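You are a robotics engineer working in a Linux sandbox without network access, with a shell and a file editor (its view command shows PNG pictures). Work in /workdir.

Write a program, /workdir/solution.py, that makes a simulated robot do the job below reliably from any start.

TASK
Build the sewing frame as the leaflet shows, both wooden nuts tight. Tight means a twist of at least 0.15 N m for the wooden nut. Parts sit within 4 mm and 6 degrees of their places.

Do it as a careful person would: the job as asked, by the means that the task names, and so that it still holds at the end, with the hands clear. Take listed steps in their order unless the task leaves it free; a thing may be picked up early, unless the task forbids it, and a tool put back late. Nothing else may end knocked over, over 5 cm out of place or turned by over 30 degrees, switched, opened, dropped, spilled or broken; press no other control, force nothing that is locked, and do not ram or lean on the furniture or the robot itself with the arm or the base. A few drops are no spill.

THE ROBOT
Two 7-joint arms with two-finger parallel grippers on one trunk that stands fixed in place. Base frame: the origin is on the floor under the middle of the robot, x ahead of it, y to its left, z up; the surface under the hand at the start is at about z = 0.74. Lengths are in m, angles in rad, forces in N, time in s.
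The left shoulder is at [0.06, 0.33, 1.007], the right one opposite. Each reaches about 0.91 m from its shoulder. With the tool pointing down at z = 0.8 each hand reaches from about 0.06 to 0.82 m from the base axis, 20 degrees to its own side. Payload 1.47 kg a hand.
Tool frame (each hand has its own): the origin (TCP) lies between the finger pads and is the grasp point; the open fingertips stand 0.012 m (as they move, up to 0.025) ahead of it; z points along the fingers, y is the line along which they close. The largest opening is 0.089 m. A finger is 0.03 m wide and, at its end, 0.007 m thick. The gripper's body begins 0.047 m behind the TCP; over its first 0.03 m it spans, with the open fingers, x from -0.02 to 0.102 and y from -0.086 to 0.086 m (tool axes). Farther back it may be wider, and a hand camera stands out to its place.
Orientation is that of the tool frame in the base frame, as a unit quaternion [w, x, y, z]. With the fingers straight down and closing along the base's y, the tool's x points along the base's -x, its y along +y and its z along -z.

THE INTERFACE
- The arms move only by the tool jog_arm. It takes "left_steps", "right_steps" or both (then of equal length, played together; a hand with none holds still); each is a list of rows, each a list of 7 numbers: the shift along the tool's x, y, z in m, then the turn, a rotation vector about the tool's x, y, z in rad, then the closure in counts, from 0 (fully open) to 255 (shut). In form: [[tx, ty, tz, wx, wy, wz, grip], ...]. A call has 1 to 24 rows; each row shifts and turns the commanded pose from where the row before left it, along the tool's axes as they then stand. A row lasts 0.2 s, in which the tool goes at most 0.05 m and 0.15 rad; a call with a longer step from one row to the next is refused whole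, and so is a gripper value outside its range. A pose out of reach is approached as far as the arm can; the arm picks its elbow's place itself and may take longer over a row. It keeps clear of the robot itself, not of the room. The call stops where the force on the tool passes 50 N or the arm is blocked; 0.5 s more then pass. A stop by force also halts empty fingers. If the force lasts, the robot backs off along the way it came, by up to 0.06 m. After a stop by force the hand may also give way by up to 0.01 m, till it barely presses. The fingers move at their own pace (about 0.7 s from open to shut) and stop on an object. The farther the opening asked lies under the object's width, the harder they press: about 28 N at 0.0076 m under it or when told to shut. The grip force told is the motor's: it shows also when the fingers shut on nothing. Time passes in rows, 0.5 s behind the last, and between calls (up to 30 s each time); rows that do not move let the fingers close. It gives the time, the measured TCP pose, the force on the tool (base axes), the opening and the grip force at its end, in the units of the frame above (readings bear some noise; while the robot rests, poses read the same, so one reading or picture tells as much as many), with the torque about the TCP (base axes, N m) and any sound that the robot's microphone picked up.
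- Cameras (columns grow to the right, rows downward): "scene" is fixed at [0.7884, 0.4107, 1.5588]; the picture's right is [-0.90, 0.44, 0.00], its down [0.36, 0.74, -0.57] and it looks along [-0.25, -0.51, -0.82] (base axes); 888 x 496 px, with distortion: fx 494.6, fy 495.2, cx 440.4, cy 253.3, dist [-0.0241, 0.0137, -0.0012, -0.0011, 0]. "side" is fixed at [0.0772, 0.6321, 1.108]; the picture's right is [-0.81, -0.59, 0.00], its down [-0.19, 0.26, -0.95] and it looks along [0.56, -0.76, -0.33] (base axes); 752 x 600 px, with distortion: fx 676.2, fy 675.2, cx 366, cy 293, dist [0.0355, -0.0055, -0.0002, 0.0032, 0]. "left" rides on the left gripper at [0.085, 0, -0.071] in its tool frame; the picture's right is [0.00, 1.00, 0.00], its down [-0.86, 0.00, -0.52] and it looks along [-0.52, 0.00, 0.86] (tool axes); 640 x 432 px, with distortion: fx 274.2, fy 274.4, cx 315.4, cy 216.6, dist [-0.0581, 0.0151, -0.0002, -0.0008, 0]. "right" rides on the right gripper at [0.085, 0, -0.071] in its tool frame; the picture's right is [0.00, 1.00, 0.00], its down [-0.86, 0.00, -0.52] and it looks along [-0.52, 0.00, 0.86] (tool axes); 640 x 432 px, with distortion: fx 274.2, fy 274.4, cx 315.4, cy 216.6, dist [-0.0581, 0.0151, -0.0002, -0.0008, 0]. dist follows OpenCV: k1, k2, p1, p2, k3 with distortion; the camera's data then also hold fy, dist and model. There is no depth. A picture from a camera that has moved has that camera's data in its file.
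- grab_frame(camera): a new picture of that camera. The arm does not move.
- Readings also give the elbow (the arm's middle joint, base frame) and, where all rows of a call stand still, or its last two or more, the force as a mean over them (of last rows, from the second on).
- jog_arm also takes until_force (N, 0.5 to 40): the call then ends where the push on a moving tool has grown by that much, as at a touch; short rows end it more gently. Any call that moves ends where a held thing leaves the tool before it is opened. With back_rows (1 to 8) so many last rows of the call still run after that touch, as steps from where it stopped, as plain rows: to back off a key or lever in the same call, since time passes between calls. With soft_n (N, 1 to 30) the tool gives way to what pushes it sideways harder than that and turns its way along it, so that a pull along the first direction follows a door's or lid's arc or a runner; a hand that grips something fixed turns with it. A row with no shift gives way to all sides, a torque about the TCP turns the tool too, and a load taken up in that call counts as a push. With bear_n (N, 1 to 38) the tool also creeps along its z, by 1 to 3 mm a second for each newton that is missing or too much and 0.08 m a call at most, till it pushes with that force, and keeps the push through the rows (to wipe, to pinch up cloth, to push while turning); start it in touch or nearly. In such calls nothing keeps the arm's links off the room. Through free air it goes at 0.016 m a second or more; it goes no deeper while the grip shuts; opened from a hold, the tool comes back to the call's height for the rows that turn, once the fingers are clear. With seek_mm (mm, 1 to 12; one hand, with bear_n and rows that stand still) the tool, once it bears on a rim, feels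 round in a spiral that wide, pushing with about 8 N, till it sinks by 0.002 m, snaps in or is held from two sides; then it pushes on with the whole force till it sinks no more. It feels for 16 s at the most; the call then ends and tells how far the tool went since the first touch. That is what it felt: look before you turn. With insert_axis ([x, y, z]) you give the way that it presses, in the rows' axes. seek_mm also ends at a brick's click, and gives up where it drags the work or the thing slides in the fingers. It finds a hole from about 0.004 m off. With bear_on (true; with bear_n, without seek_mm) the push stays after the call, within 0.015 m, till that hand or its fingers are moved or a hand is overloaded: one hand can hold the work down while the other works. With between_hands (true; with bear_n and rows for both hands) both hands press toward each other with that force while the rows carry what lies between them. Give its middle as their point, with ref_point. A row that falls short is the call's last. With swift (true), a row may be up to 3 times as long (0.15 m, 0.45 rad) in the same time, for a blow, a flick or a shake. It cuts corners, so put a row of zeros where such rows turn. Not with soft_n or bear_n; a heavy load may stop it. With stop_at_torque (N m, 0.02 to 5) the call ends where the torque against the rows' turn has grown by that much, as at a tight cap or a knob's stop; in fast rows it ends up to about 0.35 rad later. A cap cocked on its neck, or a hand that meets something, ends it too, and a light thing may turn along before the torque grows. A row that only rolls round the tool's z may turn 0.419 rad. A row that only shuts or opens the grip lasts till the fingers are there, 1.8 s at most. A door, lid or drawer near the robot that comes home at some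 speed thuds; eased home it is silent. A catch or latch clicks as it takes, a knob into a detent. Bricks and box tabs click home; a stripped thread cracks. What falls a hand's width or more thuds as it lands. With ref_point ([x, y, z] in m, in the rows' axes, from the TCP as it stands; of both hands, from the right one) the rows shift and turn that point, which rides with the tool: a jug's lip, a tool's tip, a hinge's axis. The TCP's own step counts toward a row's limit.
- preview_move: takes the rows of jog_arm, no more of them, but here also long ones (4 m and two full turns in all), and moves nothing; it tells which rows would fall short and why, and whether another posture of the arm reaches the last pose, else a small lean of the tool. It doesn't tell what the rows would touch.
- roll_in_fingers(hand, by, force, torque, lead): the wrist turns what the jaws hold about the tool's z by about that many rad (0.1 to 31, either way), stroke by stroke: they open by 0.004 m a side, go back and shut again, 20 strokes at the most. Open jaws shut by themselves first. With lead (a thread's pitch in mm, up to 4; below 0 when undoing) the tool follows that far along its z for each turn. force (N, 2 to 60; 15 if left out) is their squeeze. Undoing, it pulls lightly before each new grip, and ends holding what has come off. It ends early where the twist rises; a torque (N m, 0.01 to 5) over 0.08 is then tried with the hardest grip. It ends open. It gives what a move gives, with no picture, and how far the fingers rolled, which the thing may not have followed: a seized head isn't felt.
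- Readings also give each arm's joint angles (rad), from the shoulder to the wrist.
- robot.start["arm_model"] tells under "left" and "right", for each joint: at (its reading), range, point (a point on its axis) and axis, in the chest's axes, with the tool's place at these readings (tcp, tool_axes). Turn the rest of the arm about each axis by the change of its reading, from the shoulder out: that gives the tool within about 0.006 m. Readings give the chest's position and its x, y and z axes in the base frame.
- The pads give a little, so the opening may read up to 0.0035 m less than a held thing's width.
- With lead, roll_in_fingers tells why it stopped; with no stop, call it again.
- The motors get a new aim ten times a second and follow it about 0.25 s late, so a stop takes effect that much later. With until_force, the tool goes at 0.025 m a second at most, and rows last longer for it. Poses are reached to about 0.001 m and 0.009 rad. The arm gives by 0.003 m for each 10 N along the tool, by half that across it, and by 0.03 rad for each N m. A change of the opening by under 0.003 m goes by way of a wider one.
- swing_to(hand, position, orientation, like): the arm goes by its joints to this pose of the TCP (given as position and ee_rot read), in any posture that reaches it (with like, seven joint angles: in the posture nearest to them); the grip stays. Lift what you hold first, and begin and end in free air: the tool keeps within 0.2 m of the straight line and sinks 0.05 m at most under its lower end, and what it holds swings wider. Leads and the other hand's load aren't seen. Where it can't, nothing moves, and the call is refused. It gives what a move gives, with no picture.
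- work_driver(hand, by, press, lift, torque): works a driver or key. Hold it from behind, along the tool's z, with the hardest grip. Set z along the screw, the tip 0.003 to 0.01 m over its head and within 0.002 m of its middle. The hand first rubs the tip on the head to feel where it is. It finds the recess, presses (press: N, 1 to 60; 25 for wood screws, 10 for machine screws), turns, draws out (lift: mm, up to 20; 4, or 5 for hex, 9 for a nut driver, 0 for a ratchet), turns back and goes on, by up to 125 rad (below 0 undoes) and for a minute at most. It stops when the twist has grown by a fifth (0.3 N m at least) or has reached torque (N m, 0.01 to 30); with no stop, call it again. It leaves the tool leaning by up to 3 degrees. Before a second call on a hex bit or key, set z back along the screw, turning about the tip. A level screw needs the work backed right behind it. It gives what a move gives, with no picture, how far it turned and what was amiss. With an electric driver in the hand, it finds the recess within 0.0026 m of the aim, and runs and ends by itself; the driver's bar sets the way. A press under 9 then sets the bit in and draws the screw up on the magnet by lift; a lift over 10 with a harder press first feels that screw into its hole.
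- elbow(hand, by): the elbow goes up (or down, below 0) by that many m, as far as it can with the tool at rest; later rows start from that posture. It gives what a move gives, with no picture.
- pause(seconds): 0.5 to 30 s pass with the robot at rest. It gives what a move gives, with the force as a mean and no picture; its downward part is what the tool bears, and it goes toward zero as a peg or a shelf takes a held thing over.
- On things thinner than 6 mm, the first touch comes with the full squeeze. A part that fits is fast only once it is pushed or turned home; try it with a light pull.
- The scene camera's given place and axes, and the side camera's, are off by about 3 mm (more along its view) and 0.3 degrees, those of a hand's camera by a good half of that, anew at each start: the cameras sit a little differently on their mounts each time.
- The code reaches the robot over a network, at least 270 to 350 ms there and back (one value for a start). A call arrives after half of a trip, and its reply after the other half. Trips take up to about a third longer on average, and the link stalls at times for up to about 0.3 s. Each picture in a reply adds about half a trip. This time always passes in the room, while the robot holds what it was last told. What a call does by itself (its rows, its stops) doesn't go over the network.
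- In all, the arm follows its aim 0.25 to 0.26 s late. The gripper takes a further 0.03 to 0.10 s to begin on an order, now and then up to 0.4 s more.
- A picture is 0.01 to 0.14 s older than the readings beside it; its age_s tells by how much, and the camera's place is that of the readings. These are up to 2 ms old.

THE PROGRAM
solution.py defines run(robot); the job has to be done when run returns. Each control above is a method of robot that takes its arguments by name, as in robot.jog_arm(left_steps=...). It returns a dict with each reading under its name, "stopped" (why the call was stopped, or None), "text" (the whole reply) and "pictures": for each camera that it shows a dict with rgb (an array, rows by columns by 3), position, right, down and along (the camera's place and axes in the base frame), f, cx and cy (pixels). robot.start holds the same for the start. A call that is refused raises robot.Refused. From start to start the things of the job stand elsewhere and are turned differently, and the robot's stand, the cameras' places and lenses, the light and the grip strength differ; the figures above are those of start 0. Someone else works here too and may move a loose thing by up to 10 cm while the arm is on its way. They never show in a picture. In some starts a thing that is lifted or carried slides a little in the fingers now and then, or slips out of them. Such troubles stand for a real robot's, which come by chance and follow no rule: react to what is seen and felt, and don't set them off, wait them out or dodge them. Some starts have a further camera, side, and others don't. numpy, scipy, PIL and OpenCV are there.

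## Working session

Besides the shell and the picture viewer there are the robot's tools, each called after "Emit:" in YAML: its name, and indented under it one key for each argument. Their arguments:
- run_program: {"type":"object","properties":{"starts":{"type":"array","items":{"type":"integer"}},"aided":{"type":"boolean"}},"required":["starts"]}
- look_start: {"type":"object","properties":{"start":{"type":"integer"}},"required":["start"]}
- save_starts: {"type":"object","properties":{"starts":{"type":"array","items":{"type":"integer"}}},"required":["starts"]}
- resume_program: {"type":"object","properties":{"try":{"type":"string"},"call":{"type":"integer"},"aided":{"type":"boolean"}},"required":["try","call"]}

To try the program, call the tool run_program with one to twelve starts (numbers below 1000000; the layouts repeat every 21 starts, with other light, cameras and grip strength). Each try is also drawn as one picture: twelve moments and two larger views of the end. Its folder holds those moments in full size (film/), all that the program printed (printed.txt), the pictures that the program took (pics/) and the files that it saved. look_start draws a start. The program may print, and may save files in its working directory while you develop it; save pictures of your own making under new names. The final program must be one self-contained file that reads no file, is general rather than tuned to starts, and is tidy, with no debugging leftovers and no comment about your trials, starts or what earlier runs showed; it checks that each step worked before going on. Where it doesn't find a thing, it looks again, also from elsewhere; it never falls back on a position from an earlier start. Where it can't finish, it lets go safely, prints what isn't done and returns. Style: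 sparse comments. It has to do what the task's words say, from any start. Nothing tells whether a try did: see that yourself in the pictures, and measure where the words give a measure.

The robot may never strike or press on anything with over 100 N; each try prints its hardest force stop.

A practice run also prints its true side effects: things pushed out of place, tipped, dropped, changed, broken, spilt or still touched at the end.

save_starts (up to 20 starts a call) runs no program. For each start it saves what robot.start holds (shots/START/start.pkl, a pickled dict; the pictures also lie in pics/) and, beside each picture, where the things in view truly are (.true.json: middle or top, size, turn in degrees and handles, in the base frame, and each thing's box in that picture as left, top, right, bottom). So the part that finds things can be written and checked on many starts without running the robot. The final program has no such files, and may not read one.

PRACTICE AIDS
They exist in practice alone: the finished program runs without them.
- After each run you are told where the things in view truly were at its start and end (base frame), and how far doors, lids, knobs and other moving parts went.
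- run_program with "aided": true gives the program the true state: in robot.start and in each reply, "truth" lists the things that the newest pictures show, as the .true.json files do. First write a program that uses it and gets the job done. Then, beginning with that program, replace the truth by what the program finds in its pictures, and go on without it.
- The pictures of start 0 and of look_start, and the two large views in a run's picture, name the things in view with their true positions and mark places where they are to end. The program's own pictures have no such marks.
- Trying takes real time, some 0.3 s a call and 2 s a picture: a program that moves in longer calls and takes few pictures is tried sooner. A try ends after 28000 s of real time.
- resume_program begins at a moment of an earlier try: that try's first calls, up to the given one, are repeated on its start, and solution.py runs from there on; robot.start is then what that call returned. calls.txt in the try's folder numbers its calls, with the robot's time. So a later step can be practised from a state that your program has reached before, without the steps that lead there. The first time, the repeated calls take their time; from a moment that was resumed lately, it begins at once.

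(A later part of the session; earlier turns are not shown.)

```bash
cd /workdir && cat src/b_fit.py
```

```text
# ---------------------------------------------------------------- pictures and edge fitting

# Against the table's grey: ranges of log(R/G), log(G/B), redness beyond yellowness, and log brightness.
BEECH = (0.09, 0.32), (0.2, 0.9), (-0.05, 0.14), (-0.6, 9)
RED = (0.28, 9), (0.1, 9), (0.22, 9), (-1.4, 9)
IVORY = (0.0, 0.13), (0.11, 0.32), (-0.06, 0.04), (-0.2, 9)
COLOURS = {"bed": BEECH, "crossbar": BEECH, "peg block": BEECH, "upright block": BEECH, "strip": RED, "nut": RED,
           "peg": IVORY, "book": IVORY,
           "upright": ((0.28, 0.65), (0.35, 1.6), (-0.1, 0.24), (-1.8, -0.25)),
           "key": ((0.08, 0.5), (0.4, 9), (-9, -0.06), (-1.5, 9))}


class View:
    """A picture with its camera. Hand cameras share a mount correction that calibrate() learns."""

    def __init__(self, picture, mount, fingers=None):
        self.rgb = picture["rgb"].astype(np.float32)
        axes = Rotation.from_matrix(np.c_[picture["right"], picture["down"], picture["along"]]).as_matrix()
        self.given = pose(picture["position"], axes)
        self.focal = np.array([picture["f"], picture.get("fy", picture["f"])])
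        self.centre = np.array([picture["cx"], picture["cy"]])
        self.lens = np.asarray(picture.get("dist", np.zeros(5)), float)
        self.mount = mount
        self.fingers = fingers
        r, g, b = cv2.split(cv2.GaussianBlur(self.rgb, (0, 0), 0.7))
        self.features = cv2.merge([0.3 * r + 0.5 * g + 0.2 * b, 1.3 * (r - b), 1.3 * (r - 2 * g + b)])
        self.tones = np.log(cv2.merge([(r + 8) / (g + 8), (g + 8) / (b + 8), g + 8]))
        self.tones -= self.table_tone().astype(np.float32)

    def table_tone(self):
        x, y = np.mgrid[0.2:0.9:0.005, -0.4:0.4:0.005]
        pixels = self.project(np.stack([x, y, np.full_like(x, TABLE)], -1))
        tones = self.sample(self.tones, pixels)[self.inside(pixels)]
        tones = tones[(tones[:, 0] < 0.23) & (tones[:, 1] < 0.22) & (tones[:, 2] > 4.1)]
        if len(tones) < 40:
            return np.array([0.08, 0.07, 4.9])
        grey = np.percentile(tones, 40, axis=0)
        for width in (0.06, 0.04):
            away = np.linalg.norm(tones[:, :2] - grey[:2], axis=1)
            grey = np.median(tones[away <= max(width, away.min())], axis=0)
        return grey

    def match(self, kind, points):
        """How well the picture's colour at the points fits a kind of part, from 0 to 1."""
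        red, yellow, light = np.moveaxis(self.sample(self.tones, self.project(points)), -1, 0)
        fits = 1.0
        for value, soft, (low, high) in zip((red, yellow, red - 0.35 * yellow, light), (0.05, 0.06, 0.06, 0.3),
                                            COLOURS[kind]):
            fits = fits * np.clip(1 + np.minimum(value - low, high - value) / soft, 0, 1)
        return fits

    @property
    def T(self):
        return self.given @ self.mount

    @property
    def eye(self):
        return self.T[:3, 3]

    def project(self, points):
        T = self.T
        local = (points - T[:3, 3]) @ T[:3, :3]
        flat = np.clip(local[..., :2] / np.maximum(local[..., 2:], 1e-3), -2.5, 2.5)
        x, y = flat[..., 0], flat[..., 1]
        k1, k2, p1, p2, k3 = self.lens
        rr = x * x + y * y
        gain = 1 + rr * (k1 + rr * (k2 + rr * k3))
        bent = np.stack([x * gain + 2 * p1 * x * y + p2 * (rr + 2 * x * x),
                         y * gain + p1 * (rr + 2 * y * y) + 2 * p2 * x * y], -1)
        return np.where(local[..., 2:] > 0.01, bent * self.focal + self.centre, -1e3)

    def inside(self, pixels, border=3):
        size = np.array(self.rgb.shape[1::-1])
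        return ((pixels > border) & (pixels < size - 1 - border)).all(-1)

    def sample(self, image, pixels):
        flat = pixels.reshape(-1, pixels.shape[-2], 2).astype(np.float32)
        values = cv2.remap(image, flat, None, cv2.INTER_LINEAR, borderMode=cv2.BORDER_REPLICATE)
        return values.reshape(pixels.shape[:-1] + image.shape[2:])

    def sees(self, points, covers, grow=1.5 * MM):
        seen = self.inside(self.project(points))
        for cover in [*covers, *([self.fingers] if self.fingers else [])]:
            if seen.any() and self.near_rays(cover, points[seen]):
                seen[seen] = ~cover.hides(self.eye, points[seen], grow)
        return seen

    def near_rays(self, part, points):
        rays, to = points - self.eye, part.middle - self.eye
        t = np.clip(rays @ to / (rays * rays).sum(1), 0, 1)
        return np.linalg.norm(rays * t[:, None] - to, axis=1).min() < np.linalg.norm(part.shape.size) / 2 + 3 * MM


class Edges:
    """The edges of a part that a view should show, and the picture's contrast across them."""
    STEP = 0.5

    def __init__(self, view, part, covers, reach):
        self.view, self.part = view, part
        table, R = part.shape.edges, part.T[:3, :3]
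        points = carry(part.T, table[:, :3])
        sight = unit(view.eye - points)
        one, other = (((table[:, k:k + 3] @ R.T) * sight).sum(1) for k in (6, 9))
        outline = (one > 0) != (other > 0)
        sliver = (table[:, 11] < -0.9) & (one < 0.15) & (other < 0)
        keep = (outline & ~sliver) | ((table[:, 12] > 0) & (other > 0.1) & (one > np.where(table[:, 11] > 0.9, 0, 0.1)))
        keep[keep] = ~part.hides(view.eye, points[keep], -0.15 * MM)
        keep[keep] = view.sees(points[keep], [c for c in covers if c is not part])
        self.outline, self.rim = outline[keep], table[keep, 12] == 2
        points, along = points[keep], table[keep, 3:6] @ R.T
        self.pixels = view.project(points)
        tangent = view.project(points + along * MM) - self.pixels
        spacing = np.linalg.norm(tangent, axis=1)
        tangent = unit(tangent)
        self.normal = tangent[:, ::-1] * [1, -1]
        self.weight = np.where(self.outline, 1.0, np.where(self.rim, 0.7, 0.4)) * np.minimum(spacing, 1)
        self.offsets = np.arange(-reach, reach + 0.1, self.STEP)
        self.points = points
        if not len(points):
            self.contrast = np.zeros((0, len(self.offsets)))
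            return
        line = np.arange(-reach - 1, reach + 1.1, self.STEP)
        grid = self.pixels[:, None] + line[:, None] * self.normal[:, None]
        left, centre, right = (view.sample(view.features, grid + k * tangent[:, None]) for k in (-1.2, 0, 1.2))
        profile = (left + centre + right) / 3
        across = np.linalg.norm(profile[:, 4:] - profile[:, :-4], axis=-1)
        astray = np.linalg.norm(left - right, axis=-1)[:, 2:-2] / 1.2
        scale = np.maximum(profile[..., 0].max(1, keepdims=True), 60)
        self.contrast = np.maximum(across - 0.5 * astray, 0) / scale

    def slopes(self, moves, pivot):
        """Pixels across each edge for a unit of each twist."""
        flows = moves[:, None, :3] + np.cross(moves[:, None, 3:], self.points - pivot)
        return (((self.view.project(self.points + 1e-4 * flows) - self.pixels) * self.normal).sum(-1) / 1e-4).T

    def nearest(self, sigma):
        """Offset to the likeliest picture edge, and how much it is worth."""
        c = self.contrast
        peak = np.zeros_like(c, bool)
        peak[:, 1:-1] = (c[:, 1:-1] >= c[:, :-2]) & (c[:, 1:-1] > c[:, 2:])
        merit = peak * c * np.exp(-0.5 * (self.offsets / sigma) ** 2)
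        rows, best = np.arange(len(c)), np.clip(merit.argmax(1), 1, len(self.offsets) - 2)
        a, b, d = (c[rows, best + k] for k in (-1, 0, 1))
        offset = self.offsets[best] + self.STEP * np.clip(0.5 * (a - d) / (a - 2 * b + d - 1e-9), -1, 1)
        return offset, peak[rows, best] * b * b / (b * b + 0.04 ** 2)


def moves(shifts=(), turns=()):
    """Twists that a fit may use: (direction, likely error) pairs of shifts and of turns."""
    return np.array([np.r_[d * s, 0, 0, 0] for d, s in shifts] + [np.r_[0, 0, 0, d * s] for d, s in turns])


def on_table(shift, turn=0.0):
    return moves([(X, shift), (Y, shift)], [(Z, turn)] if turn else [])


def askew(part, lift):
    x, y = part.T[:3, :2].T
    return np.vstack([moves([(Z, lift)], [(y, 0.1), (x, 0.06)]), on_table(1.5 * MM, 0.01)])


def snap(part, views, covers, freedom, pivot):
    """Tries all poses within the first three twists and takes the one with most edge contrast."""
    freedom = freedom[:3]
    probes = [Edges(v, part, covers, 1) for v in views]
    reaches = [np.abs(e.slopes(freedom, pivot)).max(0, initial=0) for e in probes]
    steps = np.clip(np.ceil(np.max(reaches, 0) / 1.2), 1, 14 if len(freedom) > 2 else 40).astype(int)
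    grid = np.array(list(itertools.product(*[np.linspace(-1, 1, 2 * n + 1) for n in steps])), np.float32)
    score = np.zeros(len(grid))
    for view, reach in zip(views, reaches):
        e = Edges(view, part, covers, int(min(reach.sum() + 2, 70)))
        pick = slice(None, None, 1 + len(e.points) // 250)
        if len(e.points):
            merit = ndimage.maximum_filter1d(e.contrast[pick] / (e.contrast[pick] + 0.1), 3)
            merit = (merit - merit.mean(1, keepdims=True)) * e.weight[pick, None] * pick.step
            at = (e.slopes(freedom, pivot)[pick].astype(np.float32) @ grid.T - e.offsets[0]) / e.STEP
            at = np.clip(np.rint(at).astype(np.int32), 0, merit.shape[1] - 1)
            score += np.take_along_axis(merit, at, 1).sum(0)
    score -= 0.04 * max(score.max(), 1) * (grid ** 2).sum(1)
    part.T = twisted(part.T, grid[score.argmax()] @ freedom, pivot)


def fit(part, views, covers, freedom, pivot=None):
    """Moves a part onto its picture edges. Returns the share of them that was met, in the worst direction."""
    pivot = part.middle if pivot is None else pivot
    snap(part, views, covers, freedom, pivot)
    total, prior = np.zeros(len(freedom)), 4 * np.eye(len(freedom))
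    for sigma in (2.5, 1.8, 1.3, 1.0, 1.0):
        A, b, met, due = prior, -prior @ total, prior, prior
        for view in views:
            e = Edges(view, part, covers, 5)
            offset, worth = e.nearest(1.5 * sigma)
            weight = e.weight * worth / (1 + (offset / (0.7 * sigma)) ** 2) ** 2
            J = e.slopes(freedom, pivot)
            A, b = A + J.T @ (J * weight[:, None]), b + J.T @ (weight * offset)
            telling = J.T * e.weight * (e.outline | e.rim)
            met, due = met + telling * worth * (np.abs(offset) < 1.5) @ J, due + telling @ J
        step = np.linalg.solve(A, b)
        total += step
        part.T = twisted(part.T, step @ freedom, pivot)
    return linalg.eigvalsh(met, due)[0]


def calibrate(parts, views, covers):
    """Fits level parts and the mounts of the cameras that saw them, all at once."""
    mounts = list({id(v.mount): v.mount for v in views}.values())
    errors = np.array([2 * MM, 2 * MM, 4 * MM] + [0.004] * 3)
    freedom = on_table(0.02, 0.1)
    size = 6 * len(mounts) + 3 * len(parts)
    for sigma in (3.0, 2.5, 2.0, 1.5, 1.2, 1.0, 1.0):
        A, b = np.eye(size) * 4, np.zeros(size)
        for m, mount in enumerate(mounts):
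            b[6 * m:6 * m + 6] = -4 * np.r_[mount[:3, 3], rotvec(mount[:3, :3])] / errors
        for view, (k, part) in itertools.product(views, enumerate(parts)):
            e = Edges(view, part, covers, 7)
            offset, worth = e.nearest(1.5 * sigma)
            weight = e.weight * worth / (1 + (offset / (0.7 * sigma)) ** 2) ** 2
            axes = view.T[:3, :3].T
            m = next(i for i, mount in enumerate(mounts) if mount is view.mount)
            J = np.zeros((len(offset), size))
            J[:, 6 * m:6 * m + 6] = -e.slopes(moves(zip(axes, errors[:3]), zip(axes, errors[3:])), view.eye)
            J[:, 6 * len(mounts) + 3 * k:][:, :3] = e.slopes(freedom, part.middle)
            A, b = A + J.T @ (J * weight[:, None]), b + J.T @ (weight * offset)
        step = np.linalg.solve(A, b)
        for m, mount in enumerate(mounts):
            change = step[6 * m:6 * m + 6] * errors
            mount[:] = mount @ pose(change[:3], rotation(change[3:]))
        for k, part in enumerate(parts):
            part.T = twisted(part.T, step[6 * len(mounts) + 3 * k:][:3] @ freedom, part.middle)
```

```bash
cd /workdir && cat src/d_arm.py src/e_grip.py
```

```text
# ---------------------------------------------------------------- arms, free room and paths

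def way_poses(ways):
    """A way point is x, y, z, the tool's tilt about x and y, and the yaw toward its camera."""
    ways = np.reshape(ways, (-1, 6))
    T = np.tile(np.eye(4), (len(ways), 1, 1))
    T[:, :3, :3] = rotation(ways[:, 3:] * [1, 1, 0]) @ rotation(ways[:, 3:] * Z) @ np.diag([1.0, -1, -1])
    T[:, :3, 3] = ways[:, :3]
    return T


def hand_balls(gap):
    tip, half = fingertip(gap) / MM, gap / 2 / MM
    balls = [(90, 0, -78, 20), (62, 0, -100, 17), (-47, 0, -97, 27), (0, 0, -120, 47), (0, 0, -175, 48)]
    for s in (-1, 1):
        balls += [(x, s * (half + 3.5), tip - z, 4.1) for x in (-11, 0, 11) for z in (4, 14, 26)]
        balls += [(x, s * (half + 9.7), tip - z, 5) for x in (-5, 5) for z in (14, 22)]
        balls += [(0, s * (half + 7), tip - 42, 16), (0, s * (half + 24), tip - 60, 18), (0, s * 22, -80, 33)]
    return np.array(balls) * MM


def part_balls(part, T):
    size = part.shape.size
    long = size.argmax()
    radius = np.linalg.norm(np.delete(size, long)) / 2
    span = max(size[long] / 2 - radius / 2, 0)
    along = np.linspace(-span, span, 2 + int(1.2 * span / radius))
    centres = carry(T, part.shape.middle + along[:, None] * np.eye(3)[long])
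    return np.c_[centres, np.full(len(along), radius)]


def block_of(part):
    if part.kind == "leaflet":
        return part.T @ pose((0, 0.04, 0.105), rotation(X * 0.945)), np.array([0.22, 0.175, 0.06])
    return part.T @ pose(part.shape.middle), part.shape.size / 2


def block_between(low, high):
    return pose(np.add(low, high) / 2), np.subtract(high, low) / 2


def clearance(centres, radii, blocks):
    """Free room between each set of balls and each block."""
    points = np.ascontiguousarray(centres.reshape(-1, 3).T, np.float32)
    room = np.empty((len(centres), len(blocks)))
    for k, (T, half) in enumerate(blocks):
        back = inverse(T).astype(np.float32)
        out = np.maximum(np.abs(back[:3, :3] @ points + back[:3, 3:]) - half[:, None].astype(np.float32), 0)
        room[:, k] = (np.sqrt((out * out).sum(0)).reshape(len(centres), -1) - radii).min(1)
    return room


class Arm:
    """Kinematics of an arm that keeps its elbow up, and the search for its paths."""
    LINKS = np.array([(1, 3, 0.0, 75), (1, 3, 0.25, 80), (1, 3, 0.5, 75), (1, 3, 1.0, 90), (3, 5, 0.3, 80),
                      (3, 5, 0.55, 70), (3, 5, 0.8, 60), (3, 5, 1.0, 65), (5, 6, 0.7, 60)])

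    def __init__(self, name, start):
        model = start["arm_model"][name]
        chest = pose(start["chest position"], np.array(start["chest axes"]).T)
        self.rest, self.limits = np.array(model["at"]), np.array(model["range"])
        self.pivots = carry(chest, np.array(model["point"]))
        self.axes = unit(np.array(model["axis"]) @ chest[:3, :3].T)
        self.tool = chest @ pose(model["tcp"], np.array(model["tool_axes"]).T)
        self.shoulder = self.pivots[1]
        self.span = np.linalg.norm(self.pivots[[1, 5]] - self.pivots[3], axis=1).sum()

    def chain(self, q):
        R, shift, pivots, axes = np.tile(np.eye(3), (len(q), 1, 1)), 0, [], []
        for i in range(7):
            pivots.append(R @ self.pivots[i] + shift)
            axes.append(R @ self.axes[i])
            R = R @ rotation((q[:, i] - self.rest[i])[:, None] * self.axes[i])
            shift = pivots[-1] - R @ self.pivots[i]
        return R @ self.tool[:3, 3] + shift, R @ self.tool[:3, :3], np.stack(pivots, 1), np.stack(axes, 1)

    def bearing(self, points):
        return np.arctan2(points[..., 1] - self.shoulder[1], points[..., 0] - self.shoulder[0])

    def ways(self, poses):
        z, x = poses[:, :3, 2], poses[:, :3, 0]
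        tilt = unit(np.cross(z, Z)) * np.arccos(np.clip(-z[:, 2:], -1, 1))
        x = Rotation.from_rotvec(-tilt).apply(x)
        bearing = self.bearing(poses[:, :3, 3] - 0.2 * z)
        return np.c_[poses[:, :3, 3], tilt[:, :2], bearing + wrap(np.arctan2(x[:, 1], x[:, 0]) - bearing)]

    def joints(self, poses):
        bearing = self.bearing(poses[:, :3, 3] - 0.2 * poses[:, :3, 2])
        q = np.tile([0, 0.1, 0, 1.6, 0, 1.2, 0], (len(poses), 1))
        q[:, 0], q[:, 6] = bearing * self.axes[0, 2], self.ways(poses)[:, 5] - bearing
        q[:, 6] *= -self.axes[6] @ self.tool[:3, 2]
        miss, busy = np.ones(len(q)), np.arange(len(q))
        for _ in range(14):
            tcp, R, pivots, axes = self.chain(q[busy])
            error = np.c_[poses[busy, :3, 3] - tcp, 0.3 * rotvec(poses[busy, :3, :3] @ R.transpose(0, 2, 1))]
            miss[busy] = np.linalg.norm(error, axis=1)
            J = np.concatenate([np.cross(axes, tcp[:, None] - pivots), 0.3 * axes], 2)
            J[:, 2] = 0
            step = (J @ np.linalg.solve(J.transpose(0, 2, 1) @ J + 1e-4 * np.eye(6), error[..., None]))[..., 0]
            q[busy] += step / np.maximum(1, 2 * np.abs(step).max(1, keepdims=True))
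            busy = busy[miss[busy] > 2 * MM]
            if not len(busy):
                break
        return q, miss

    def link_balls(self, pivots):
        a, b = self.LINKS[:, :2].astype(int).T
        return pivots[:, a] + (pivots[:, b] - pivots[:, a]) * self.LINKS[:, 2:3], self.LINKS[:, 3] * MM

    def blocks(self, q, T, gap):
        """The arm and its hand as obstacles for the other arm."""
        centres, radii = self.link_balls(self.chain(q[None])[2])
        pieces = [block_between((-0.075, -0.06, -0.23), (0.11, 0.06, -0.05)),
                  block_between((-0.02, -gap / 2 - 0.045, -0.07), (0.02, gap / 2 + 0.045, 0.026))]
        return ([block_between(c - 0.85 * r, c + 0.85 * r) for c, r in zip(centres[0], radii)]
                + [(T @ piece, half) for piece, half in pieces])

    def judge(self, poses, balls, blocks):
        """For each pose the joints' strain (100 or more where it can't be held) and the room to each block."""
        q, miss = self.joints(poses)
        pivots = self.chain(q)[2]
        wrist = pivots[:, 5] - self.shoulder
        reach, out = np.linalg.norm(wrist, axis=1), np.linalg.norm(wrist[:, :2], axis=1)
        slack = np.minimum(q - self.limits[:, 0], self.limits[:, 1] - q).min(1)
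        used = np.stack([(reach - self.span + 0.05) / 0.044, (0.24 - reach) / 0.07, (0.16 - out) / 0.09,
                         (0.35 - slack) / 0.27, (np.abs(q[:, 6]) - 1.5) / 1.1, (0.55 - q[:, 5]) / 0.35,
                         (np.abs(q[:, 4]) - 0.9) / 0.6])
        excess = np.maximum(used.max(0) - 1, 0) + np.maximum(miss / (3 * MM) - 1, 0) / 10
        strain = (np.clip(used, 0, 1) ** 2).sum(0) + 100 * (excess > 0) + 100 * excess
        centres, radii = self.link_balls(pivots)
        hand = (poses[:, :3, :3] @ balls[:, :3].T).transpose(0, 2, 1) + poses[:, None, :3, 3]
        return strain, clearance(np.concatenate([hand, centres], 1), np.r_[balls[:, 3], radii], blocks)

    def trace(self, paths, count):
        """Evenly spaced way points along each path of corners."""
        legs = np.diff(paths, axis=1)
        marks = np.cumsum(np.linalg.norm(legs * [1, 1, 1, 0.25, 0.25, 0.12], axis=-1) + 1e-6, 1)
        ways = [[np.interp(np.linspace(0, m[-1], count), np.r_[0, m], column) for column in path.T]
                for path, m in zip(paths, marks)]
        return np.transpose(ways, (0, 2, 1)), marks[:, -1]

    def price(self, paths, count, balls, blocks):
        ways, length = self.trace(paths, count)
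        strain, room = self.judge(way_poses(ways), balls, blocks)
        strain, room = strain.reshape(-1, count), room.min(1).reshape(-1, count)
        gone = np.linspace(0, 1, count) * length[:, None]
        need = np.minimum(np.minimum(room[:, :1] + 0.2 * gone, room[:, -1:] + 0.2 * gone[:, ::-1]) - 1.5 * MM, 0.014)
        strain = np.where(gone < 0.08, np.minimum(strain, np.where(strain[:, :1] >= 100, 1, np.inf)), strain)
        faults = (room < need) * (1 + 30 * (need - room)) + (strain >= 100) * strain / 100
        discomfort = 6 * np.exp(-np.maximum(room, 0) / 0.018) + 0.7 * np.minimum(strain, 2)
        return length * (1 + discomfort.mean(1)) + 10 * faults.any(1) + 20 * faults.mean(1), ways, room

    def path(self, start, goal, balls, blocks):
        """Poses, one for each row, from start to goal; None where no free path is found."""
        a, b = self.ways(np.array([start, goal]))
        top = max(a[2], b[2])
        paths = [[a, a + (b - a) * t + np.r_[0, 0, up * (top - a[2]) + h, 0, 0, 0],
                  b + (a - b) * t + np.r_[0, 0, up * (top - b[2]) + h, 0, 0, 0], b]
                 for t, up, h in [(0.3, 0, 0)] + [(t, 1, h) for t in (0, 0.2) for h in (0, 0.04, 0.09, 0.15, 0.22)]]
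        paths, spread = np.array(paths), np.array([0.08, 0.08, 0.06, 0.25, 0.25, 0.3])
        count = 12 + int(np.linalg.norm(b[:3] - a[:3]) / 0.025) + int(abs(b[5] - a[5]) / 0.2)
        for attempt in range(12):
            prices = self.price(paths, count, balls, blocks)[0]
            best = paths[np.argsort(prices)[:5]]
            price, ways, room = self.price(best[:1], 4 * count, balls, blocks)
            length = self.trace(best[:1], 2)[1][0]
            if price[0] < 10 and (attempt > 2 or price[0] < 1.7 * length + 0.25):
                return self.rows(ways[0], room[0])
            count += 6 * (prices.min() < 10 <= price[0])
            paths = np.repeat(best, 8, 0)
            noise = CHANCE.normal(size=(40, 2, 6)) + CHANCE.normal(size=(40, 1, 6))
            paths[:, 1:3] += noise * spread * CHANCE.choice([0.15, 0.4, 1.0], (40, 1, 1))
            paths[::8] = best
        return None

    @staticmethod
    def rows(ways, room):
        steps = np.diff(ways, axis=0)
        turn = np.linalg.norm(steps[:, 3:5], axis=1) + np.abs(steps[:, 5])
        shift = np.linalg.norm(steps[:, :3], axis=1)
        effort = np.maximum(np.maximum(shift / 0.04, turn / 0.13), (shift + 0.1 * turn) / np.maximum(room[1:], 0.015))
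        marks = np.r_[0, np.cumsum(effort + 1e-6)]
        ends = np.linspace(0, marks[-1], int(marks[-1]) + 2)[1:]
        return way_poses(np.transpose([np.interp(ends, marks, column) for column in ways.T]))


# ---------------------------------------------------------------- choosing grips

RISE = 0.05
SLIDE = 0.012
LEANS = np.radians([0, 10, -10, 20, -20, 30, -30, 40, -40])
PAD_SPOTS = sorted(itertools.product(range(-10, 11, 2), range(2, 20)), key=lambda s: 0.5 * abs(s[0]) - s[1])
AROUND = np.arange(24) * np.pi / 12
SPARE = 0.014
NUT_WIDTH, PITCH = 0.039, 0.00175
OPENINGS = (SPARE, 0), (0.008, 1.5), (0.005, 4)

# base, seats: what it goes on and where (mm); depth: how far it goes in; turns: its like turns;
# pinch, floor: height of the grip and the fingertips' lowest; sides: (camera's yaw, width, cost); lean: the most.
Recipe = namedtuple("Recipe", "base seats depth turns pinch floor sides lean")
RECIPES = {
    "strip": Recipe("bed", [(*GATE_SLOT, 18)], 12, AROUND[::12], 18, 13.5, [(a, 14, 0) for a in AROUND[::12]], 0.6),
    "key": Recipe("bed", [(*p, 14) for p in KEY_SLOTS], 16, AROUND[::12], 30, 20,
                  [(a, 5, 0) for a in AROUND[::12]] + [(a, 26, 0.5) for a in AROUND[6::12]], 0.8),
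    "upright": Recipe("bed", [(*p, 8) for p in SOCKETS], 22, AROUND[::6], 160, 144, [(a, 11, 0) for a in AROUND], 0.6),
    "crossbar": Recipe("bed", [(0, -22, 150)], 36, AROUND[::12], 9, 2, [(a, 30, 0) for a in AROUND[::12]], 0.6),
    "nut": Recipe("crossbar", [(*p, 16) for p in STUD_HOLES], 18, AROUND, 8, 2.5,
                  [(a + np.pi / 8, 39, 0) for a in AROUND[::3]], 0.4),
    "peg": Recipe("crossbar", [(*p, -10) for p in PEG_HOLES], 26, AROUND, 35, 28.5, [(a, 16, 0) for a in AROUND], 0.8),
}
Grip = namedtuple("Grip", "T width spare cost")
Plan = namedtuple("Plan", "cost hand part grip seat")


def fitting_grips(part, most):
    """Tool poses, in the part's frame, that pinch it with the fingertips clear of what it goes into."""
    recipe, up = RECIPES[part.kind], part.T[2, :3]
    ground = (part.shape.corners @ up).min() + 1.5 * MM
    spots = np.array([(x, 0, z) for x, z in PAD_SPOTS]) * MM
    for (yaw, width, cost), lean in itertools.product(recipe.sides, LEANS):
        R = tool_axes(yaw, lean)
        if part.lying or abs(lean) > most or abs(R[:, 1] @ up) > 0.45 or R[:, 2] @ up > -0.5:
            continue
        tips = Z * recipe.pinch * MM + spots @ R.T
        corners = tips + np.array([-15 * MM, 15 * MM])[:, None, None] * R[:, 0]
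        clear = (corners[..., 2].min(0) >= recipe.floor * MM) & ((corners @ up).min(0) >= ground)
        if clear.any():
            T = pose(tips[clear.argmax()] - fingertip(width * MM) * R[:, 2], R)
            yield Grip(T, width * MM, SPARE, cost + (lean / 0.5) ** 2 + 8 * (part.kind == "nut" and lean != 0))


def level_frame(part, up):
    """Axes in the part's frame: x along it as it lies, z as nearly up as its faces allow."""
    if part.kind in ("peg", "upright") and up[2] < STANDING:
        x, z = Z, unit(up * [1, 1, 0])
    else:
        k = np.abs(up).argmax()
        z = np.eye(3)[k] * np.sign(up[k])
        x = np.eye(3)[(part.shape.size * (z == 0)).argmax()]
    return pose(part.shape.middle, np.c_[x, np.cross(z, x), z])


def lifting_grips(part):
    """Grips from above that lift a part as it lies, whether or not it could be fitted that way."""
    frame = level_frame(part, part.T[2, :3])
    points, up = carry(inverse(frame), part.shape.edges[:, :3]), (part.T @ frame)[2, :3]
    span = min(np.ptp(points[:, 0]), 0.14)
    places = [(0, x * span) for x in (0, -0.15, 0.15, -0.3, 0.3, -0.38, 0.38, -0.47, 0.47)] + [(np.pi / 2, 0)]
    for (yaw, along), back, lean in itertools.product(places, (0, np.pi), LEANS[:7]):
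        R = tool_axes(yaw + back, lean)
        between = points[np.abs((points - X * along) @ tool_axes(yaw)[:, 0]) < 0.014]
        width, top, bottom = round(np.ptp(between @ R[:, 1]), 3), between[:, 2].max(), between[:, 2].min()
        ground = (points @ up).min() + 1.5 * MM + 0.015 * abs(R[:, 0] @ up) + (width / 2 + 0.012) * abs(R[:, 1] @ up)
        lowest = max(bottom, top - 0.024, (ground - along * up[0]) / up[2])
        round_body = part.kind in ("peg", "upright") and part.lying
        for height in np.arange(lowest, top - (0.6 * width if round_body else 2.5 * MM), 0.006)[:3 * int(width < 0.05)]:
            T = frame @ pose(np.array([along, 0, height]) - fingertip(width) * R[:, 2], R)
            yield Grip(T, width, SPARE, 12 * (1 + R[:, 2] @ up) + (along / 0.05) ** 2 + 2 * yaw + 300 * (height - lowest))


def partners(first, grips):
    """The grips with which a second hand can take a part over. Crosswise pads set it straight both ways."""
    found, a = [], hand_balls(first.width + SPARE)
    for grip in grips:
        b = hand_balls(grip.width + SPARE)
        distances = np.linalg.norm(carry(first.T, a[:, :3])[:, None] - carry(grip.T, b[:, :3]), axis=-1)
        if (distances - a[:, 3:] - b[:, 3]).min() > 4 * MM and abs(first.T[:3, 2] @ grip.T[:3, 2]) < 0.55:
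            found.append(grip._replace(cost=grip.cost + first.cost + 3 * abs(first.T[:3, 1] @ grip.T[:3, 1])))
    return sorted(found, key=lambda grip: grip.cost)


def stance_cost(arm, poses, gap, blocks):
    """Cost of going straight down to each pose from above; 100 or more where that can't be done."""
    stack = np.array([poses] * 3)
    stack[:, :, 2, 3] += np.array([0, RISE / 2, RISE])[:, None]
    strain, room = arm.judge(stack.reshape(-1, 4, 4), hand_balls(gap), blocks)
    strain, room = strain.reshape(3, -1).max(0), room.reshape(3, len(poses), -1).min(0)
    tops = np.array([T[2, 3] + np.abs(T[2, :3]) @ half for T, half in blocks])
    beside = tops > (poses[:, 2, 3] + fingertip(gap) * poses[:, 2, 2] - 0.015 * np.abs(poses[:, 2, 0]))[:, None]
    crowding = (4 * np.exp(-np.maximum(room, 0) / 0.009) * beside).sum(1)
    return strain + crowding + 100 * (room < np.where(beside, 2 * MM, 0.5 * MM)).any(1)


def usable(hand, part, grips, blocks, whim):
    """The grips that the hand can reach, the cheapest first. whim adds chance, so that a retry differs."""
    rated = []
    for width, (spare, extra) in itertools.product({g.width for g in grips}, OPENINGS):
        alike = [g for g in grips if g.width == width]
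        costs = stance_cost(hand.arm, np.array([part.T @ g.T for g in alike]), width + spare, blocks)
        costs += extra + whim * (CHANCE.random(len(alike)) + CHANCE.random())
        rated += [g._replace(spare=spare, cost=g.cost + cost) for g, cost in zip(alike, costs) if cost < 50]
    return sorted(rated, key=lambda grip: grip.cost)


def plan_move(hand, part, grips, goals, blocks):
    """The best way for one hand to take a part to any of the goals, with one of the usable grips."""
    best, tried = None, set()
    for grip in grips:
        if best and grip.cost >= best.cost:
            break
        poses = goals @ grip.T
        sort = grip.width, min(map(tuple, poses.reshape(-1, 16).round(2)))
        if sort not in tried:
            tried.add(sort)
            swing = np.abs(hand.arm.ways(poses)[:, 5] - hand.arm.ways((part.T @ grip.T)[None])[0, 5])
            total = grip.cost + stance_cost(hand.arm, poses, grip.width + SPARE, blocks) + 0.1 * swing
            total += np.linalg.norm(goals[:, :3, 3] - part.T[:3, 3], axis=1)
            if total.min() < (best.cost if best else 50):
                best = Plan(total.min(), hand, part, grip, goals[total.argmin()])
    return best


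def likes(kind, seat):
    """The poses in which a part sits equally well."""
    return np.array([seat @ level(0, 0, 0, turn) for turn in RECIPES[kind].turns])


def cheapest(plans):
    return min(filter(None, plans), key=lambda plan: plan.cost, default=None)
```

```bash
cd /workdir && cat src/c_find.py src/f_hand.py
```

```text
# ---------------------------------------------------------------- finding parts

LIKELY, SURE = 0.36, 0.55
ROUND = ("nut", "upright", "peg")
REVERSIBLE = ("nut", "strip", "crossbar")
LYING = {"peg": Y * 1.45, "upright": Y * np.pi / 2, "key": X * np.pi / 2, "strip": X * np.pi / 2,
         "crossbar": X * np.pi / 2}


def resting(kind, lying, floor):
    """The part's pose on a surface, with its middle over the origin."""
    shape = SHAPES[kind]
    R = rotation(LYING[kind] if lying else np.zeros(3))
    return pose(np.r_[-(R @ shape.middle)[:2], floor - (shape.corners @ R[2]).min()], R)


def colour_spots(kind, rest, views, area, count):
    """Poses over an area where the pictures show the part's colour, with other colours around it."""
    part, pitch = Part(kind, rest), 3 * MM
    x, y = np.mgrid[area[0, 0]:area[1, 0]:pitch, area[0, 1]:area[1, 1]:pitch]
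    corners = carry(rest, part.shape.corners)
    heights = corners[:, 2].min() + np.ptp(corners[:, 2]) * np.array([0.35, 0.65, 0.87])
    maps = []
    for z in heights:
        points = np.stack([x, y, np.full_like(x, z)], -1)
        seen = [v.inside(v.project(points)) for v in views]
        for view, mask in zip(views, seen):
            if view.fingers:
                coarse = view.fingers.hides(view.eye, points[::4, ::4].reshape(-1, 3), 0).reshape(x[::4, ::4].shape)
                mask &= ~np.kron(coarse, np.ones((4, 4), bool))[:len(x), :x.shape[1]]
        maps.append(np.float32(sum(v.match(kind, points) * s for v, s in zip(views, seen)) / (sum(seen) + 0.4)))
    radius = np.linalg.norm(corners[:, :2], axis=1).max()
    period = 2 * np.pi if lean_of(rest) > 1 else np.pi * (kind not in ROUND)
    yaws = np.arange(0, period + 1e-9, min(0.4, 0.008 / radius))
    reach = int(radius / pitch) + 4
    u, v = np.mgrid[-reach:reach + 1, -reach:reach + 1] * pitch
    sections = [np.float32(part.distance(np.stack([u, v, np.full_like(u, z)], -1)) < pitch / 3) for z in heights]
    kernels = []
    for inside in sections:
        around = cv2.dilate(inside, np.ones((7, 7))) - cv2.dilate(inside, np.ones((3, 3)))
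        kernels.append((inside / max(inside.sum(), 1) - 0.6 * around / max(around.sum(), 1)) / len(heights))
    best, turn = np.full(x.shape, -1.0), np.zeros(x.shape)
    for yaw in yaws:
        warp = cv2.getRotationMatrix2D((reach, reach), np.degrees(yaw), 1)
        score = sum(cv2.filter2D(m, -1, cv2.warpAffine(k, warp, k.shape), borderType=cv2.BORDER_CONSTANT)
                    for m, k in zip(maps, kernels))
        best, turn = np.maximum(best, score), np.where(score > best, yaw, turn)
    peaks = np.argwhere((best == ndimage.maximum_filter(best, 7)) & (best > 0.12))
    peaks = sorted(map(tuple, peaks), key=lambda at: -best[at])
    return [level(x[at], y[at], 0, turn[at]) @ rest for at in peaks[:count]]


def core_points(part):
    return carry(part.T, np.vstack([0.7 * (a[::max(1, len(a) // 4)] * (1 - t) + b[::max(1, len(a) // 4)] * t)
                                    + 0.3 * (a.mean(0) * (1 - t) + b.mean(0) * t)
                                    for a, b in part.shape.solids for t in (0.3, 0.6, 0.85)]))


def likeness(part, views, covers):
    """How well the views bear the part out (0 to 1), and in about how many views it shows."""
    tally, shown, points = np.zeros((3, 2)), 0.0, core_points(part)
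    for view in views:
        e = Edges(view, part, covers, 3)
        offset, worth = e.nearest(1.5)
        hits = np.c_[e.weight * worth * (np.abs(offset) < 1.3), e.weight]
        tally[:2] += hits[e.outline].sum(0), hits[e.rim].sum(0)
        seen = view.sees(points, [c for c in covers if c is not part])
        if seen.any() and part.kind in COLOURS:
            tally[2] += view.match(part.kind, points[seen]).sum(), seen.sum()
        shown += seen.mean()
    outline = tally[0, 0] / max(tally[0, 1], 8)
    holes, colour = (tally[1:, 0] + 1e-6) / (tally[1:, 1] + 1e-6)
    return outline * (0.6 + 0.4 * holes) * (0.4 + 0.6 * colour), shown


def settle(part, views, covers, shift):
    """Fits a part that rests on something."""
    turn = min(0.45, 2 * shift / part.shape.size.max() + 0.02)
    standing = not part.lying
    fit(part, views, covers, on_table(shift, 0 if standing and part.kind == "peg" else turn))
    if not standing and len(views) > 1:
        across = unit(np.cross(part.T[:3, part.shape.size.argmax()], Z))
        for _ in range(2):
            fit(part, views, covers, moves([(Z, shift), (across, shift)], [(across, 2 * turn)]))
            fit(part, views, covers, on_table(shift / 2, turn / 2))
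    elif part.kind == "peg" and len(views) > 1 and any(c.distance(part.middle) < 0.012 for c in covers if c is not part):
        fit(part, views, covers, moves([(X, 0.005), (Y, 0.005), (Z, 0.01)], [(X, 0.06), (Y, 0.06)]))


def colour_volume(part, views, covers):
    """A function that tells how well the views agree on the part's colour at points around it."""
    reach = part.shape.size.max() / 2 + 0.025
    pitch = reach / 32
    corner = part.middle - reach
    points = corner + pitch * np.moveaxis(np.indices((65, 65, 65)), 0, -1)
    seen = [view.inside(view.project(points)) for view in views]
    volume = (sum(view.match(part.kind, points) * s for view, s in zip(views, seen)) / (sum(seen) + 0.2)) ** 2
    for cover in covers:
        if cover.shape.holes:
            inside = (np.abs(carry(inverse(cover.T), points) - cover.shape.middle) < cover.shape.size / 2).all(-1)
            volume[inside] = 0.3 if part.kind != "crossbar" else -0.3
    volume[points[..., 2] < TABLE] = -1
    volume = ndimage.gaussian_filter(volume, 0.7)
    return lambda at: ndimage.map_coordinates(volume, np.moveaxis((at - corner) / pitch, -1, 0), order=1)


def tumble(part, views, covers, pinch=None):
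    """The pose of a part that may lie any way up, fitted into the volume of its colour and then to edges."""
    shape, volume = part.shape, colour_volume(part, views, covers)
    body = (CHANCE.random((600, 3)) - 0.5) * shape.size
    body = body[Part(part.kind, pose(-shape.middle)).distance(body) < 0][:100]
    turns = Rotation.random(4000, random_state=CHANCE).as_matrix()[None]
    middles = part.middle + CHANCE.normal(size=(1, 4000, 3)) * (0.005 + 0.05 * shape.size.max())
    for step in 0.8 ** np.arange(14):
        scores = volume(body @ turns.swapaxes(-1, -2) + middles[..., None, :]).mean(-1)
        best = (0, np.argsort(-scores[0])[:40]) if step == 1 else (np.arange(40), scores.argmax(1))
        noise = CHANCE.normal(size=(40, 30, 6)) * step * (np.arange(30) > 0)[:, None]
        spin = 0.5 * np.minimum(1, 0.03 / (shape.size.sum() - shape.size))
        turns = turns[best][:, None] @ rotation((noise[..., 3:] * spin).reshape(-1, 3)).reshape(40, 30, 3, 3)
        middles = middles[best][:, None] + noise[..., :3] * 0.006
    trials = []
    for k in np.argsort(-scores[best]):
        trial = Part(part.kind, pose(middles[k, 0], turns[k, 0]) @ pose(-shape.middle))
        if len(trials) < 10 and all((other.distance(core_points(trial)) > 0).mean() > 0.05 for other in trials):
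            trials.append(trial)
    trials += [trial.flipped() for trial in trials[:4]]
    for trial in trials:
        for scale in (1, 0.5):
            freedom = moves([(axis, 0.005 * scale) for axis in np.eye(3)], zip(trial.T[:3, :3].T, spin * scale))
            fit(trial, views, covers, freedom)
            fit(trial, views, covers, freedom[::-1])
        merit, shown = likeness(trial, views, covers)
        trial.merit = merit * min(1, shown) * (0.5 + 0.5 * volume(carry(trial.T, body + shape.middle)).mean())
    possible = [t for t in trials if not overlaps(t, covers) and (pinch is None or t.distance(pinch) < 5 * MM)]
    best = max(possible, key=lambda trial: trial.merit, default=part)
    return (best.flipped() if part.kind in REVERSIBLE and best.T[2, 2] < 0 else best).T


def overlaps(part, others):
    points = core_points(part)
    return any((other.distance(points) < -MM).mean() > 0.6 or other.distance(part.middle) < -2 * MM for other in others)


def find(kind, count, views, known, area, rests):
    """Up to count further parts of a kind, the likeliest first. rests holds (lying, floor) pairs."""
    found = []
    for lying, floor in rests:
        spots = colour_spots(kind, resting(kind, lying, floor), views, area, 25)
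        fresh = (T for T in spots if not overlaps(Part(kind, T), known + [p for p in found if p.merit > SURE]))
        for T in itertools.islice(fresh, 3 * count + 3):
            twins = [Part(kind, T)]
            if kind in ("bed", "peg block") or (lying and kind in ("peg", "upright", "key")):
                twins.append(Part(kind, twisted(T, np.r_[0, 0, 0, Z * np.pi], twins[0].middle)))
            for twin in twins:
                settle(twin, views, known, 7 * MM + 0.08 * twin.shape.size[2] * (not lying))
                merit, shown = likeness(twin, views, known)
                twin.merit = merit * min(1, 0.55 + 0.25 * shown)
            ranked, found = sorted(found + twins, key=lambda part: -part.merit), []
            for part in ranked:
                if part.merit > LIKELY and not overlaps(part, known + found):
                    found.append(part)
            if len(found) >= count and found[count - 1].merit > SURE:
                return found[:count]
    return found[:count]


def find_leaflet(views, known, bed):
    """The leaflet stands behind the work and faces the robot."""
    candidates = []
    for dx, dy in itertools.product((0.21, 0.26, 0.31), (-0.12, -0.06, 0, 0.06, 0.12)):
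        part = Part("leaflet", level(bed.middle[0] + dx, bed.middle[1] + dy, TABLE, -np.pi / 2))
        for shift in (0.035, 0.008):
            fit(part, views, known, on_table(shift, 2 * shift))
        part.merit = likeness(part, views, known)[0]
        candidates.append(part)
    return max(candidates, key=lambda part: part.merit)


# ---------------------------------------------------------------- driving a hand

class Trouble(Exception):
    """A step went wrong; the job looks again and retries."""


class Hand:
    FULL_GAP = 0.089
    PADS = Z * 0.016

    def __init__(self, robot, name):
        self.robot, self.name = robot, name
        self.side = 1 if name == "left" else -1
        self.arm = Arm(name, robot.start)
        self.home = pose((0.33, self.side * 0.32, 1.11), tool_axes(0))
        self.mount = np.eye(4)
        self.closure, self.load, self.held, self.width = 0, None, None, 0
        self.read(robot.start)
        self.aim = self.T
        self.first_view = self.view(robot.start)
        self.camera = inverse(self.T) @ self.first_view.given
        self.blocks_at_home = self.arm.blocks(self.arm.joints(self.home[None])[0][0], self.home, self.FULL_GAP)

    def read(self, reply):
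        w, x, y, z = reply[f"{self.name}_ee_rot"]
        self.T = pose(reply[f"{self.name}_position"], Rotation.from_quat([x, y, z, w]).as_matrix())
        self.gap = reply[f"{self.name}_gripper_width"]
        self.force = np.array(reply[f"{self.name}_force"])
        self.joints = np.array(reply[f"{self.name}_joint angles"])
        self.stopped, self.text = reply.get("stopped"), reply.get("text", "")
        if self.load:
            self.load.T = self.T @ self.held

    def send(self, control, **arguments):
        try:
            self.read(getattr(self.robot, control)(**arguments))
        except self.robot.Refused as refusal:
            raise Trouble(f"{control} was refused ({refusal})") from None

    def view(self, reply):
        return View(reply["pictures"][self.name], self.mount, self.fingers())

    def picture(self):
        view = self.view(self.robot.grab_frame(camera=self.name))
        self.T = view.given @ inverse(self.camera)
        if self.load:
            self.load.T = self.T @ self.held
        return view

    def follow(self, poses, **options):
        """Plays one row for each pose. False if the hand was stopped on the way."""
        for first in range(0, len(poses), 24):
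            rows, start = [], self.aim
            for T in poses[first:first + 24]:
                step, self.aim = inverse(self.aim) @ T, T
                rows.append([*step[:3, 3].tolist(), *rotvec(step[:3, :3]).tolist(), self.closure])
            self.send("jog_arm", **{f"{self.name}_steps": rows}, **options)
            self.reckon(unit(self.aim[:3, 3] - start[:3, 3]) * ("until_force" in options))
            if self.load and self.gap < self.width - 3 * MM:
                raise Trouble(f"the {self.load.kind} slipped out")
            if self.stopped:
                return False
        return True

    def reckon(self, line):
        """Rows add to the commanded pose, which a stop leaves somewhere on the line of the rows."""
        if self.stopped:
            self.aim = shifted(self.aim, line * (line @ (self.T[:3, 3] - self.aim[:3, 3])))
        error = np.r_[self.T[:3, 3] - self.aim[:3, 3], 0.15 * rotvec(self.T[:3, :3] @ self.aim[:3, :3].T)]
        if np.linalg.norm(error) > 5 * MM + 0.3 * MM * np.linalg.norm(self.force):
            self.aim = self.T

    def glide(self, *goals, pace=0.02, **options):
        poses = [self.aim]
        for goal in goals:
            a = poses[-1]
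            twist = np.r_[goal[:3, 3] - a[:3, 3], rotvec(goal[:3, :3] @ a[:3, :3].T)]
            n = 1 + int(max(np.linalg.norm(twist[:3]) / pace, np.linalg.norm(twist[3:]) / 0.12))
            poses += [twisted(a, twist * (k + 1) / n, a[:3, 3]) for k in range(n)]
        return self.follow(poses[1:], **options)

    def want_gap(self, gap):
        self.closure = int(round(255 * np.clip(1 - gap / self.FULL_GAP, 0, 1)))

    def set_gap(self, gap):
        self.want_gap(gap)
        self.follow([self.aim])

    def swing(self, T):
        """Goes by the joints, into the posture that the paths are planned for."""
        x, y, z, w = Rotation.from_matrix(T[:3, :3]).as_quat().tolist()
        like = self.arm.joints(T[None])[0][0].tolist()
        self.send("swing_to", hand=self.name, position=T[:3, 3].tolist(), orientation=[w, x, y, z], like=like)
        self.aim = T
        self.reckon(np.zeros(3))

    def roll(self, by, torque):
        """Turns a nut along its thread. True once the twist has reached that torque."""
        self.send("roll_in_fingers", hand=self.name, by=by, torque=torque, lead=np.copysign(2.0, by).item())
        self.aim = self.T
        self.want_gap(self.gap)
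        if self.gap < 0.03:
            raise Trouble("the fingers lost the nut")
        return "rose to the torque" in self.text

    def circle(self, pivot, angle, pace=0.13, lead=0.0, **options):
        count = int(abs(angle) / pace) + 1
        step = np.r_[Z * lead * angle / (2 * np.pi), Z * angle] / count
        return self.follow([twisted(self.aim, step * (k + 1), pivot) for k in range(count)], **options)

    def crank(self, pivot, by, torque, pace):
        """Like roll, for a hand that has to lean: quarter turns about the upright line through pivot."""
        heading, stroke, tight = yaw_of(self.aim), np.copysign(np.pi / 2, by), False
        for _ in range(round(by / stroke)):
            self.set_gap(NUT_WIDTH + SPARE)
            self.circle(pivot, wrap(heading + stroke / 2 - yaw_of(self.aim)))
            self.set_gap(0)
            if self.gap < 0.03:
                raise Trouble("the fingers lost the nut")
            tight = not self.circle(pivot, -stroke, pace, PITCH, stop_at_torque=0.7 * torque)
            if tight:
                self.aim = self.T
                break
        self.release()
        self.circle(pivot, np.pi / 4 * round(wrap(heading - yaw_of(self.aim)) / (np.pi / 4)))
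        return tight

    def lower(self, depth, force, pace=0.0015):
        """Straight down until the push has grown by that force. True at a touch."""
        return not self.glide(shifted(self.aim, -Z * depth), pace=pace, until_force=force)

    def press(self):
        """Bears down gently and gives way to the sides, so that a chamfer can guide the load."""
        self.follow([self.aim] * 8, bear_n=8, soft_n=1, insert_axis=(-self.aim[2, :3]).tolist())
        self.aim = self.T

    def rise(self, height):
        self.glide(shifted(self.aim, Z * height), pace=0.012)

    def grasp(self, part, grip):
        """Shuts the fingers, which draw the part into their middle and in line with their pads."""
        self.set_gap(0)
        if abs(self.gap - grip.width) > 3 * MM:
            raise Trouble(f"the fingers missed the {part.kind}")
        held = inverse(self.T) @ part.T
        centre = carry(held @ grip.T, self.PADS)
        self.held = twisted(held, np.r_[-centre[1] * Y, np.cross(held[:3, :3] @ grip.T[:3, 1], Y)], centre)
        self.load, self.width, part.T = part, self.gap, self.T @ self.held

    def release(self):
        self.load = None
        self.set_gap(self.gap + SPARE)

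    def fingers(self):
        return Part("fingers", self.T, finger_shape(self.gap))

    def balls(self):
        if not self.load:
            return hand_balls(max(self.gap, self.FULL_GAP * (1 - self.closure / 255)))
        slid = shifted(self.held, -SLIDE * self.T[2, :3])
        return np.vstack([hand_balls(self.gap), part_balls(self.load, self.held), part_balls(self.load, slid)])

    def blocks(self):
        """The room that the arm takes, and with a load also the room that it needs to lower it."""
        blocks = self.arm.blocks(self.joints, self.T, self.gap)
        return blocks + [(shifted(T, -Z * 0.06), half) for T, half in blocks[-3:] if self.load]

    @property
    def parked(self):
        return np.linalg.norm(self.T[:3, 3] - self.home[:3, 3]) < 0.02
```

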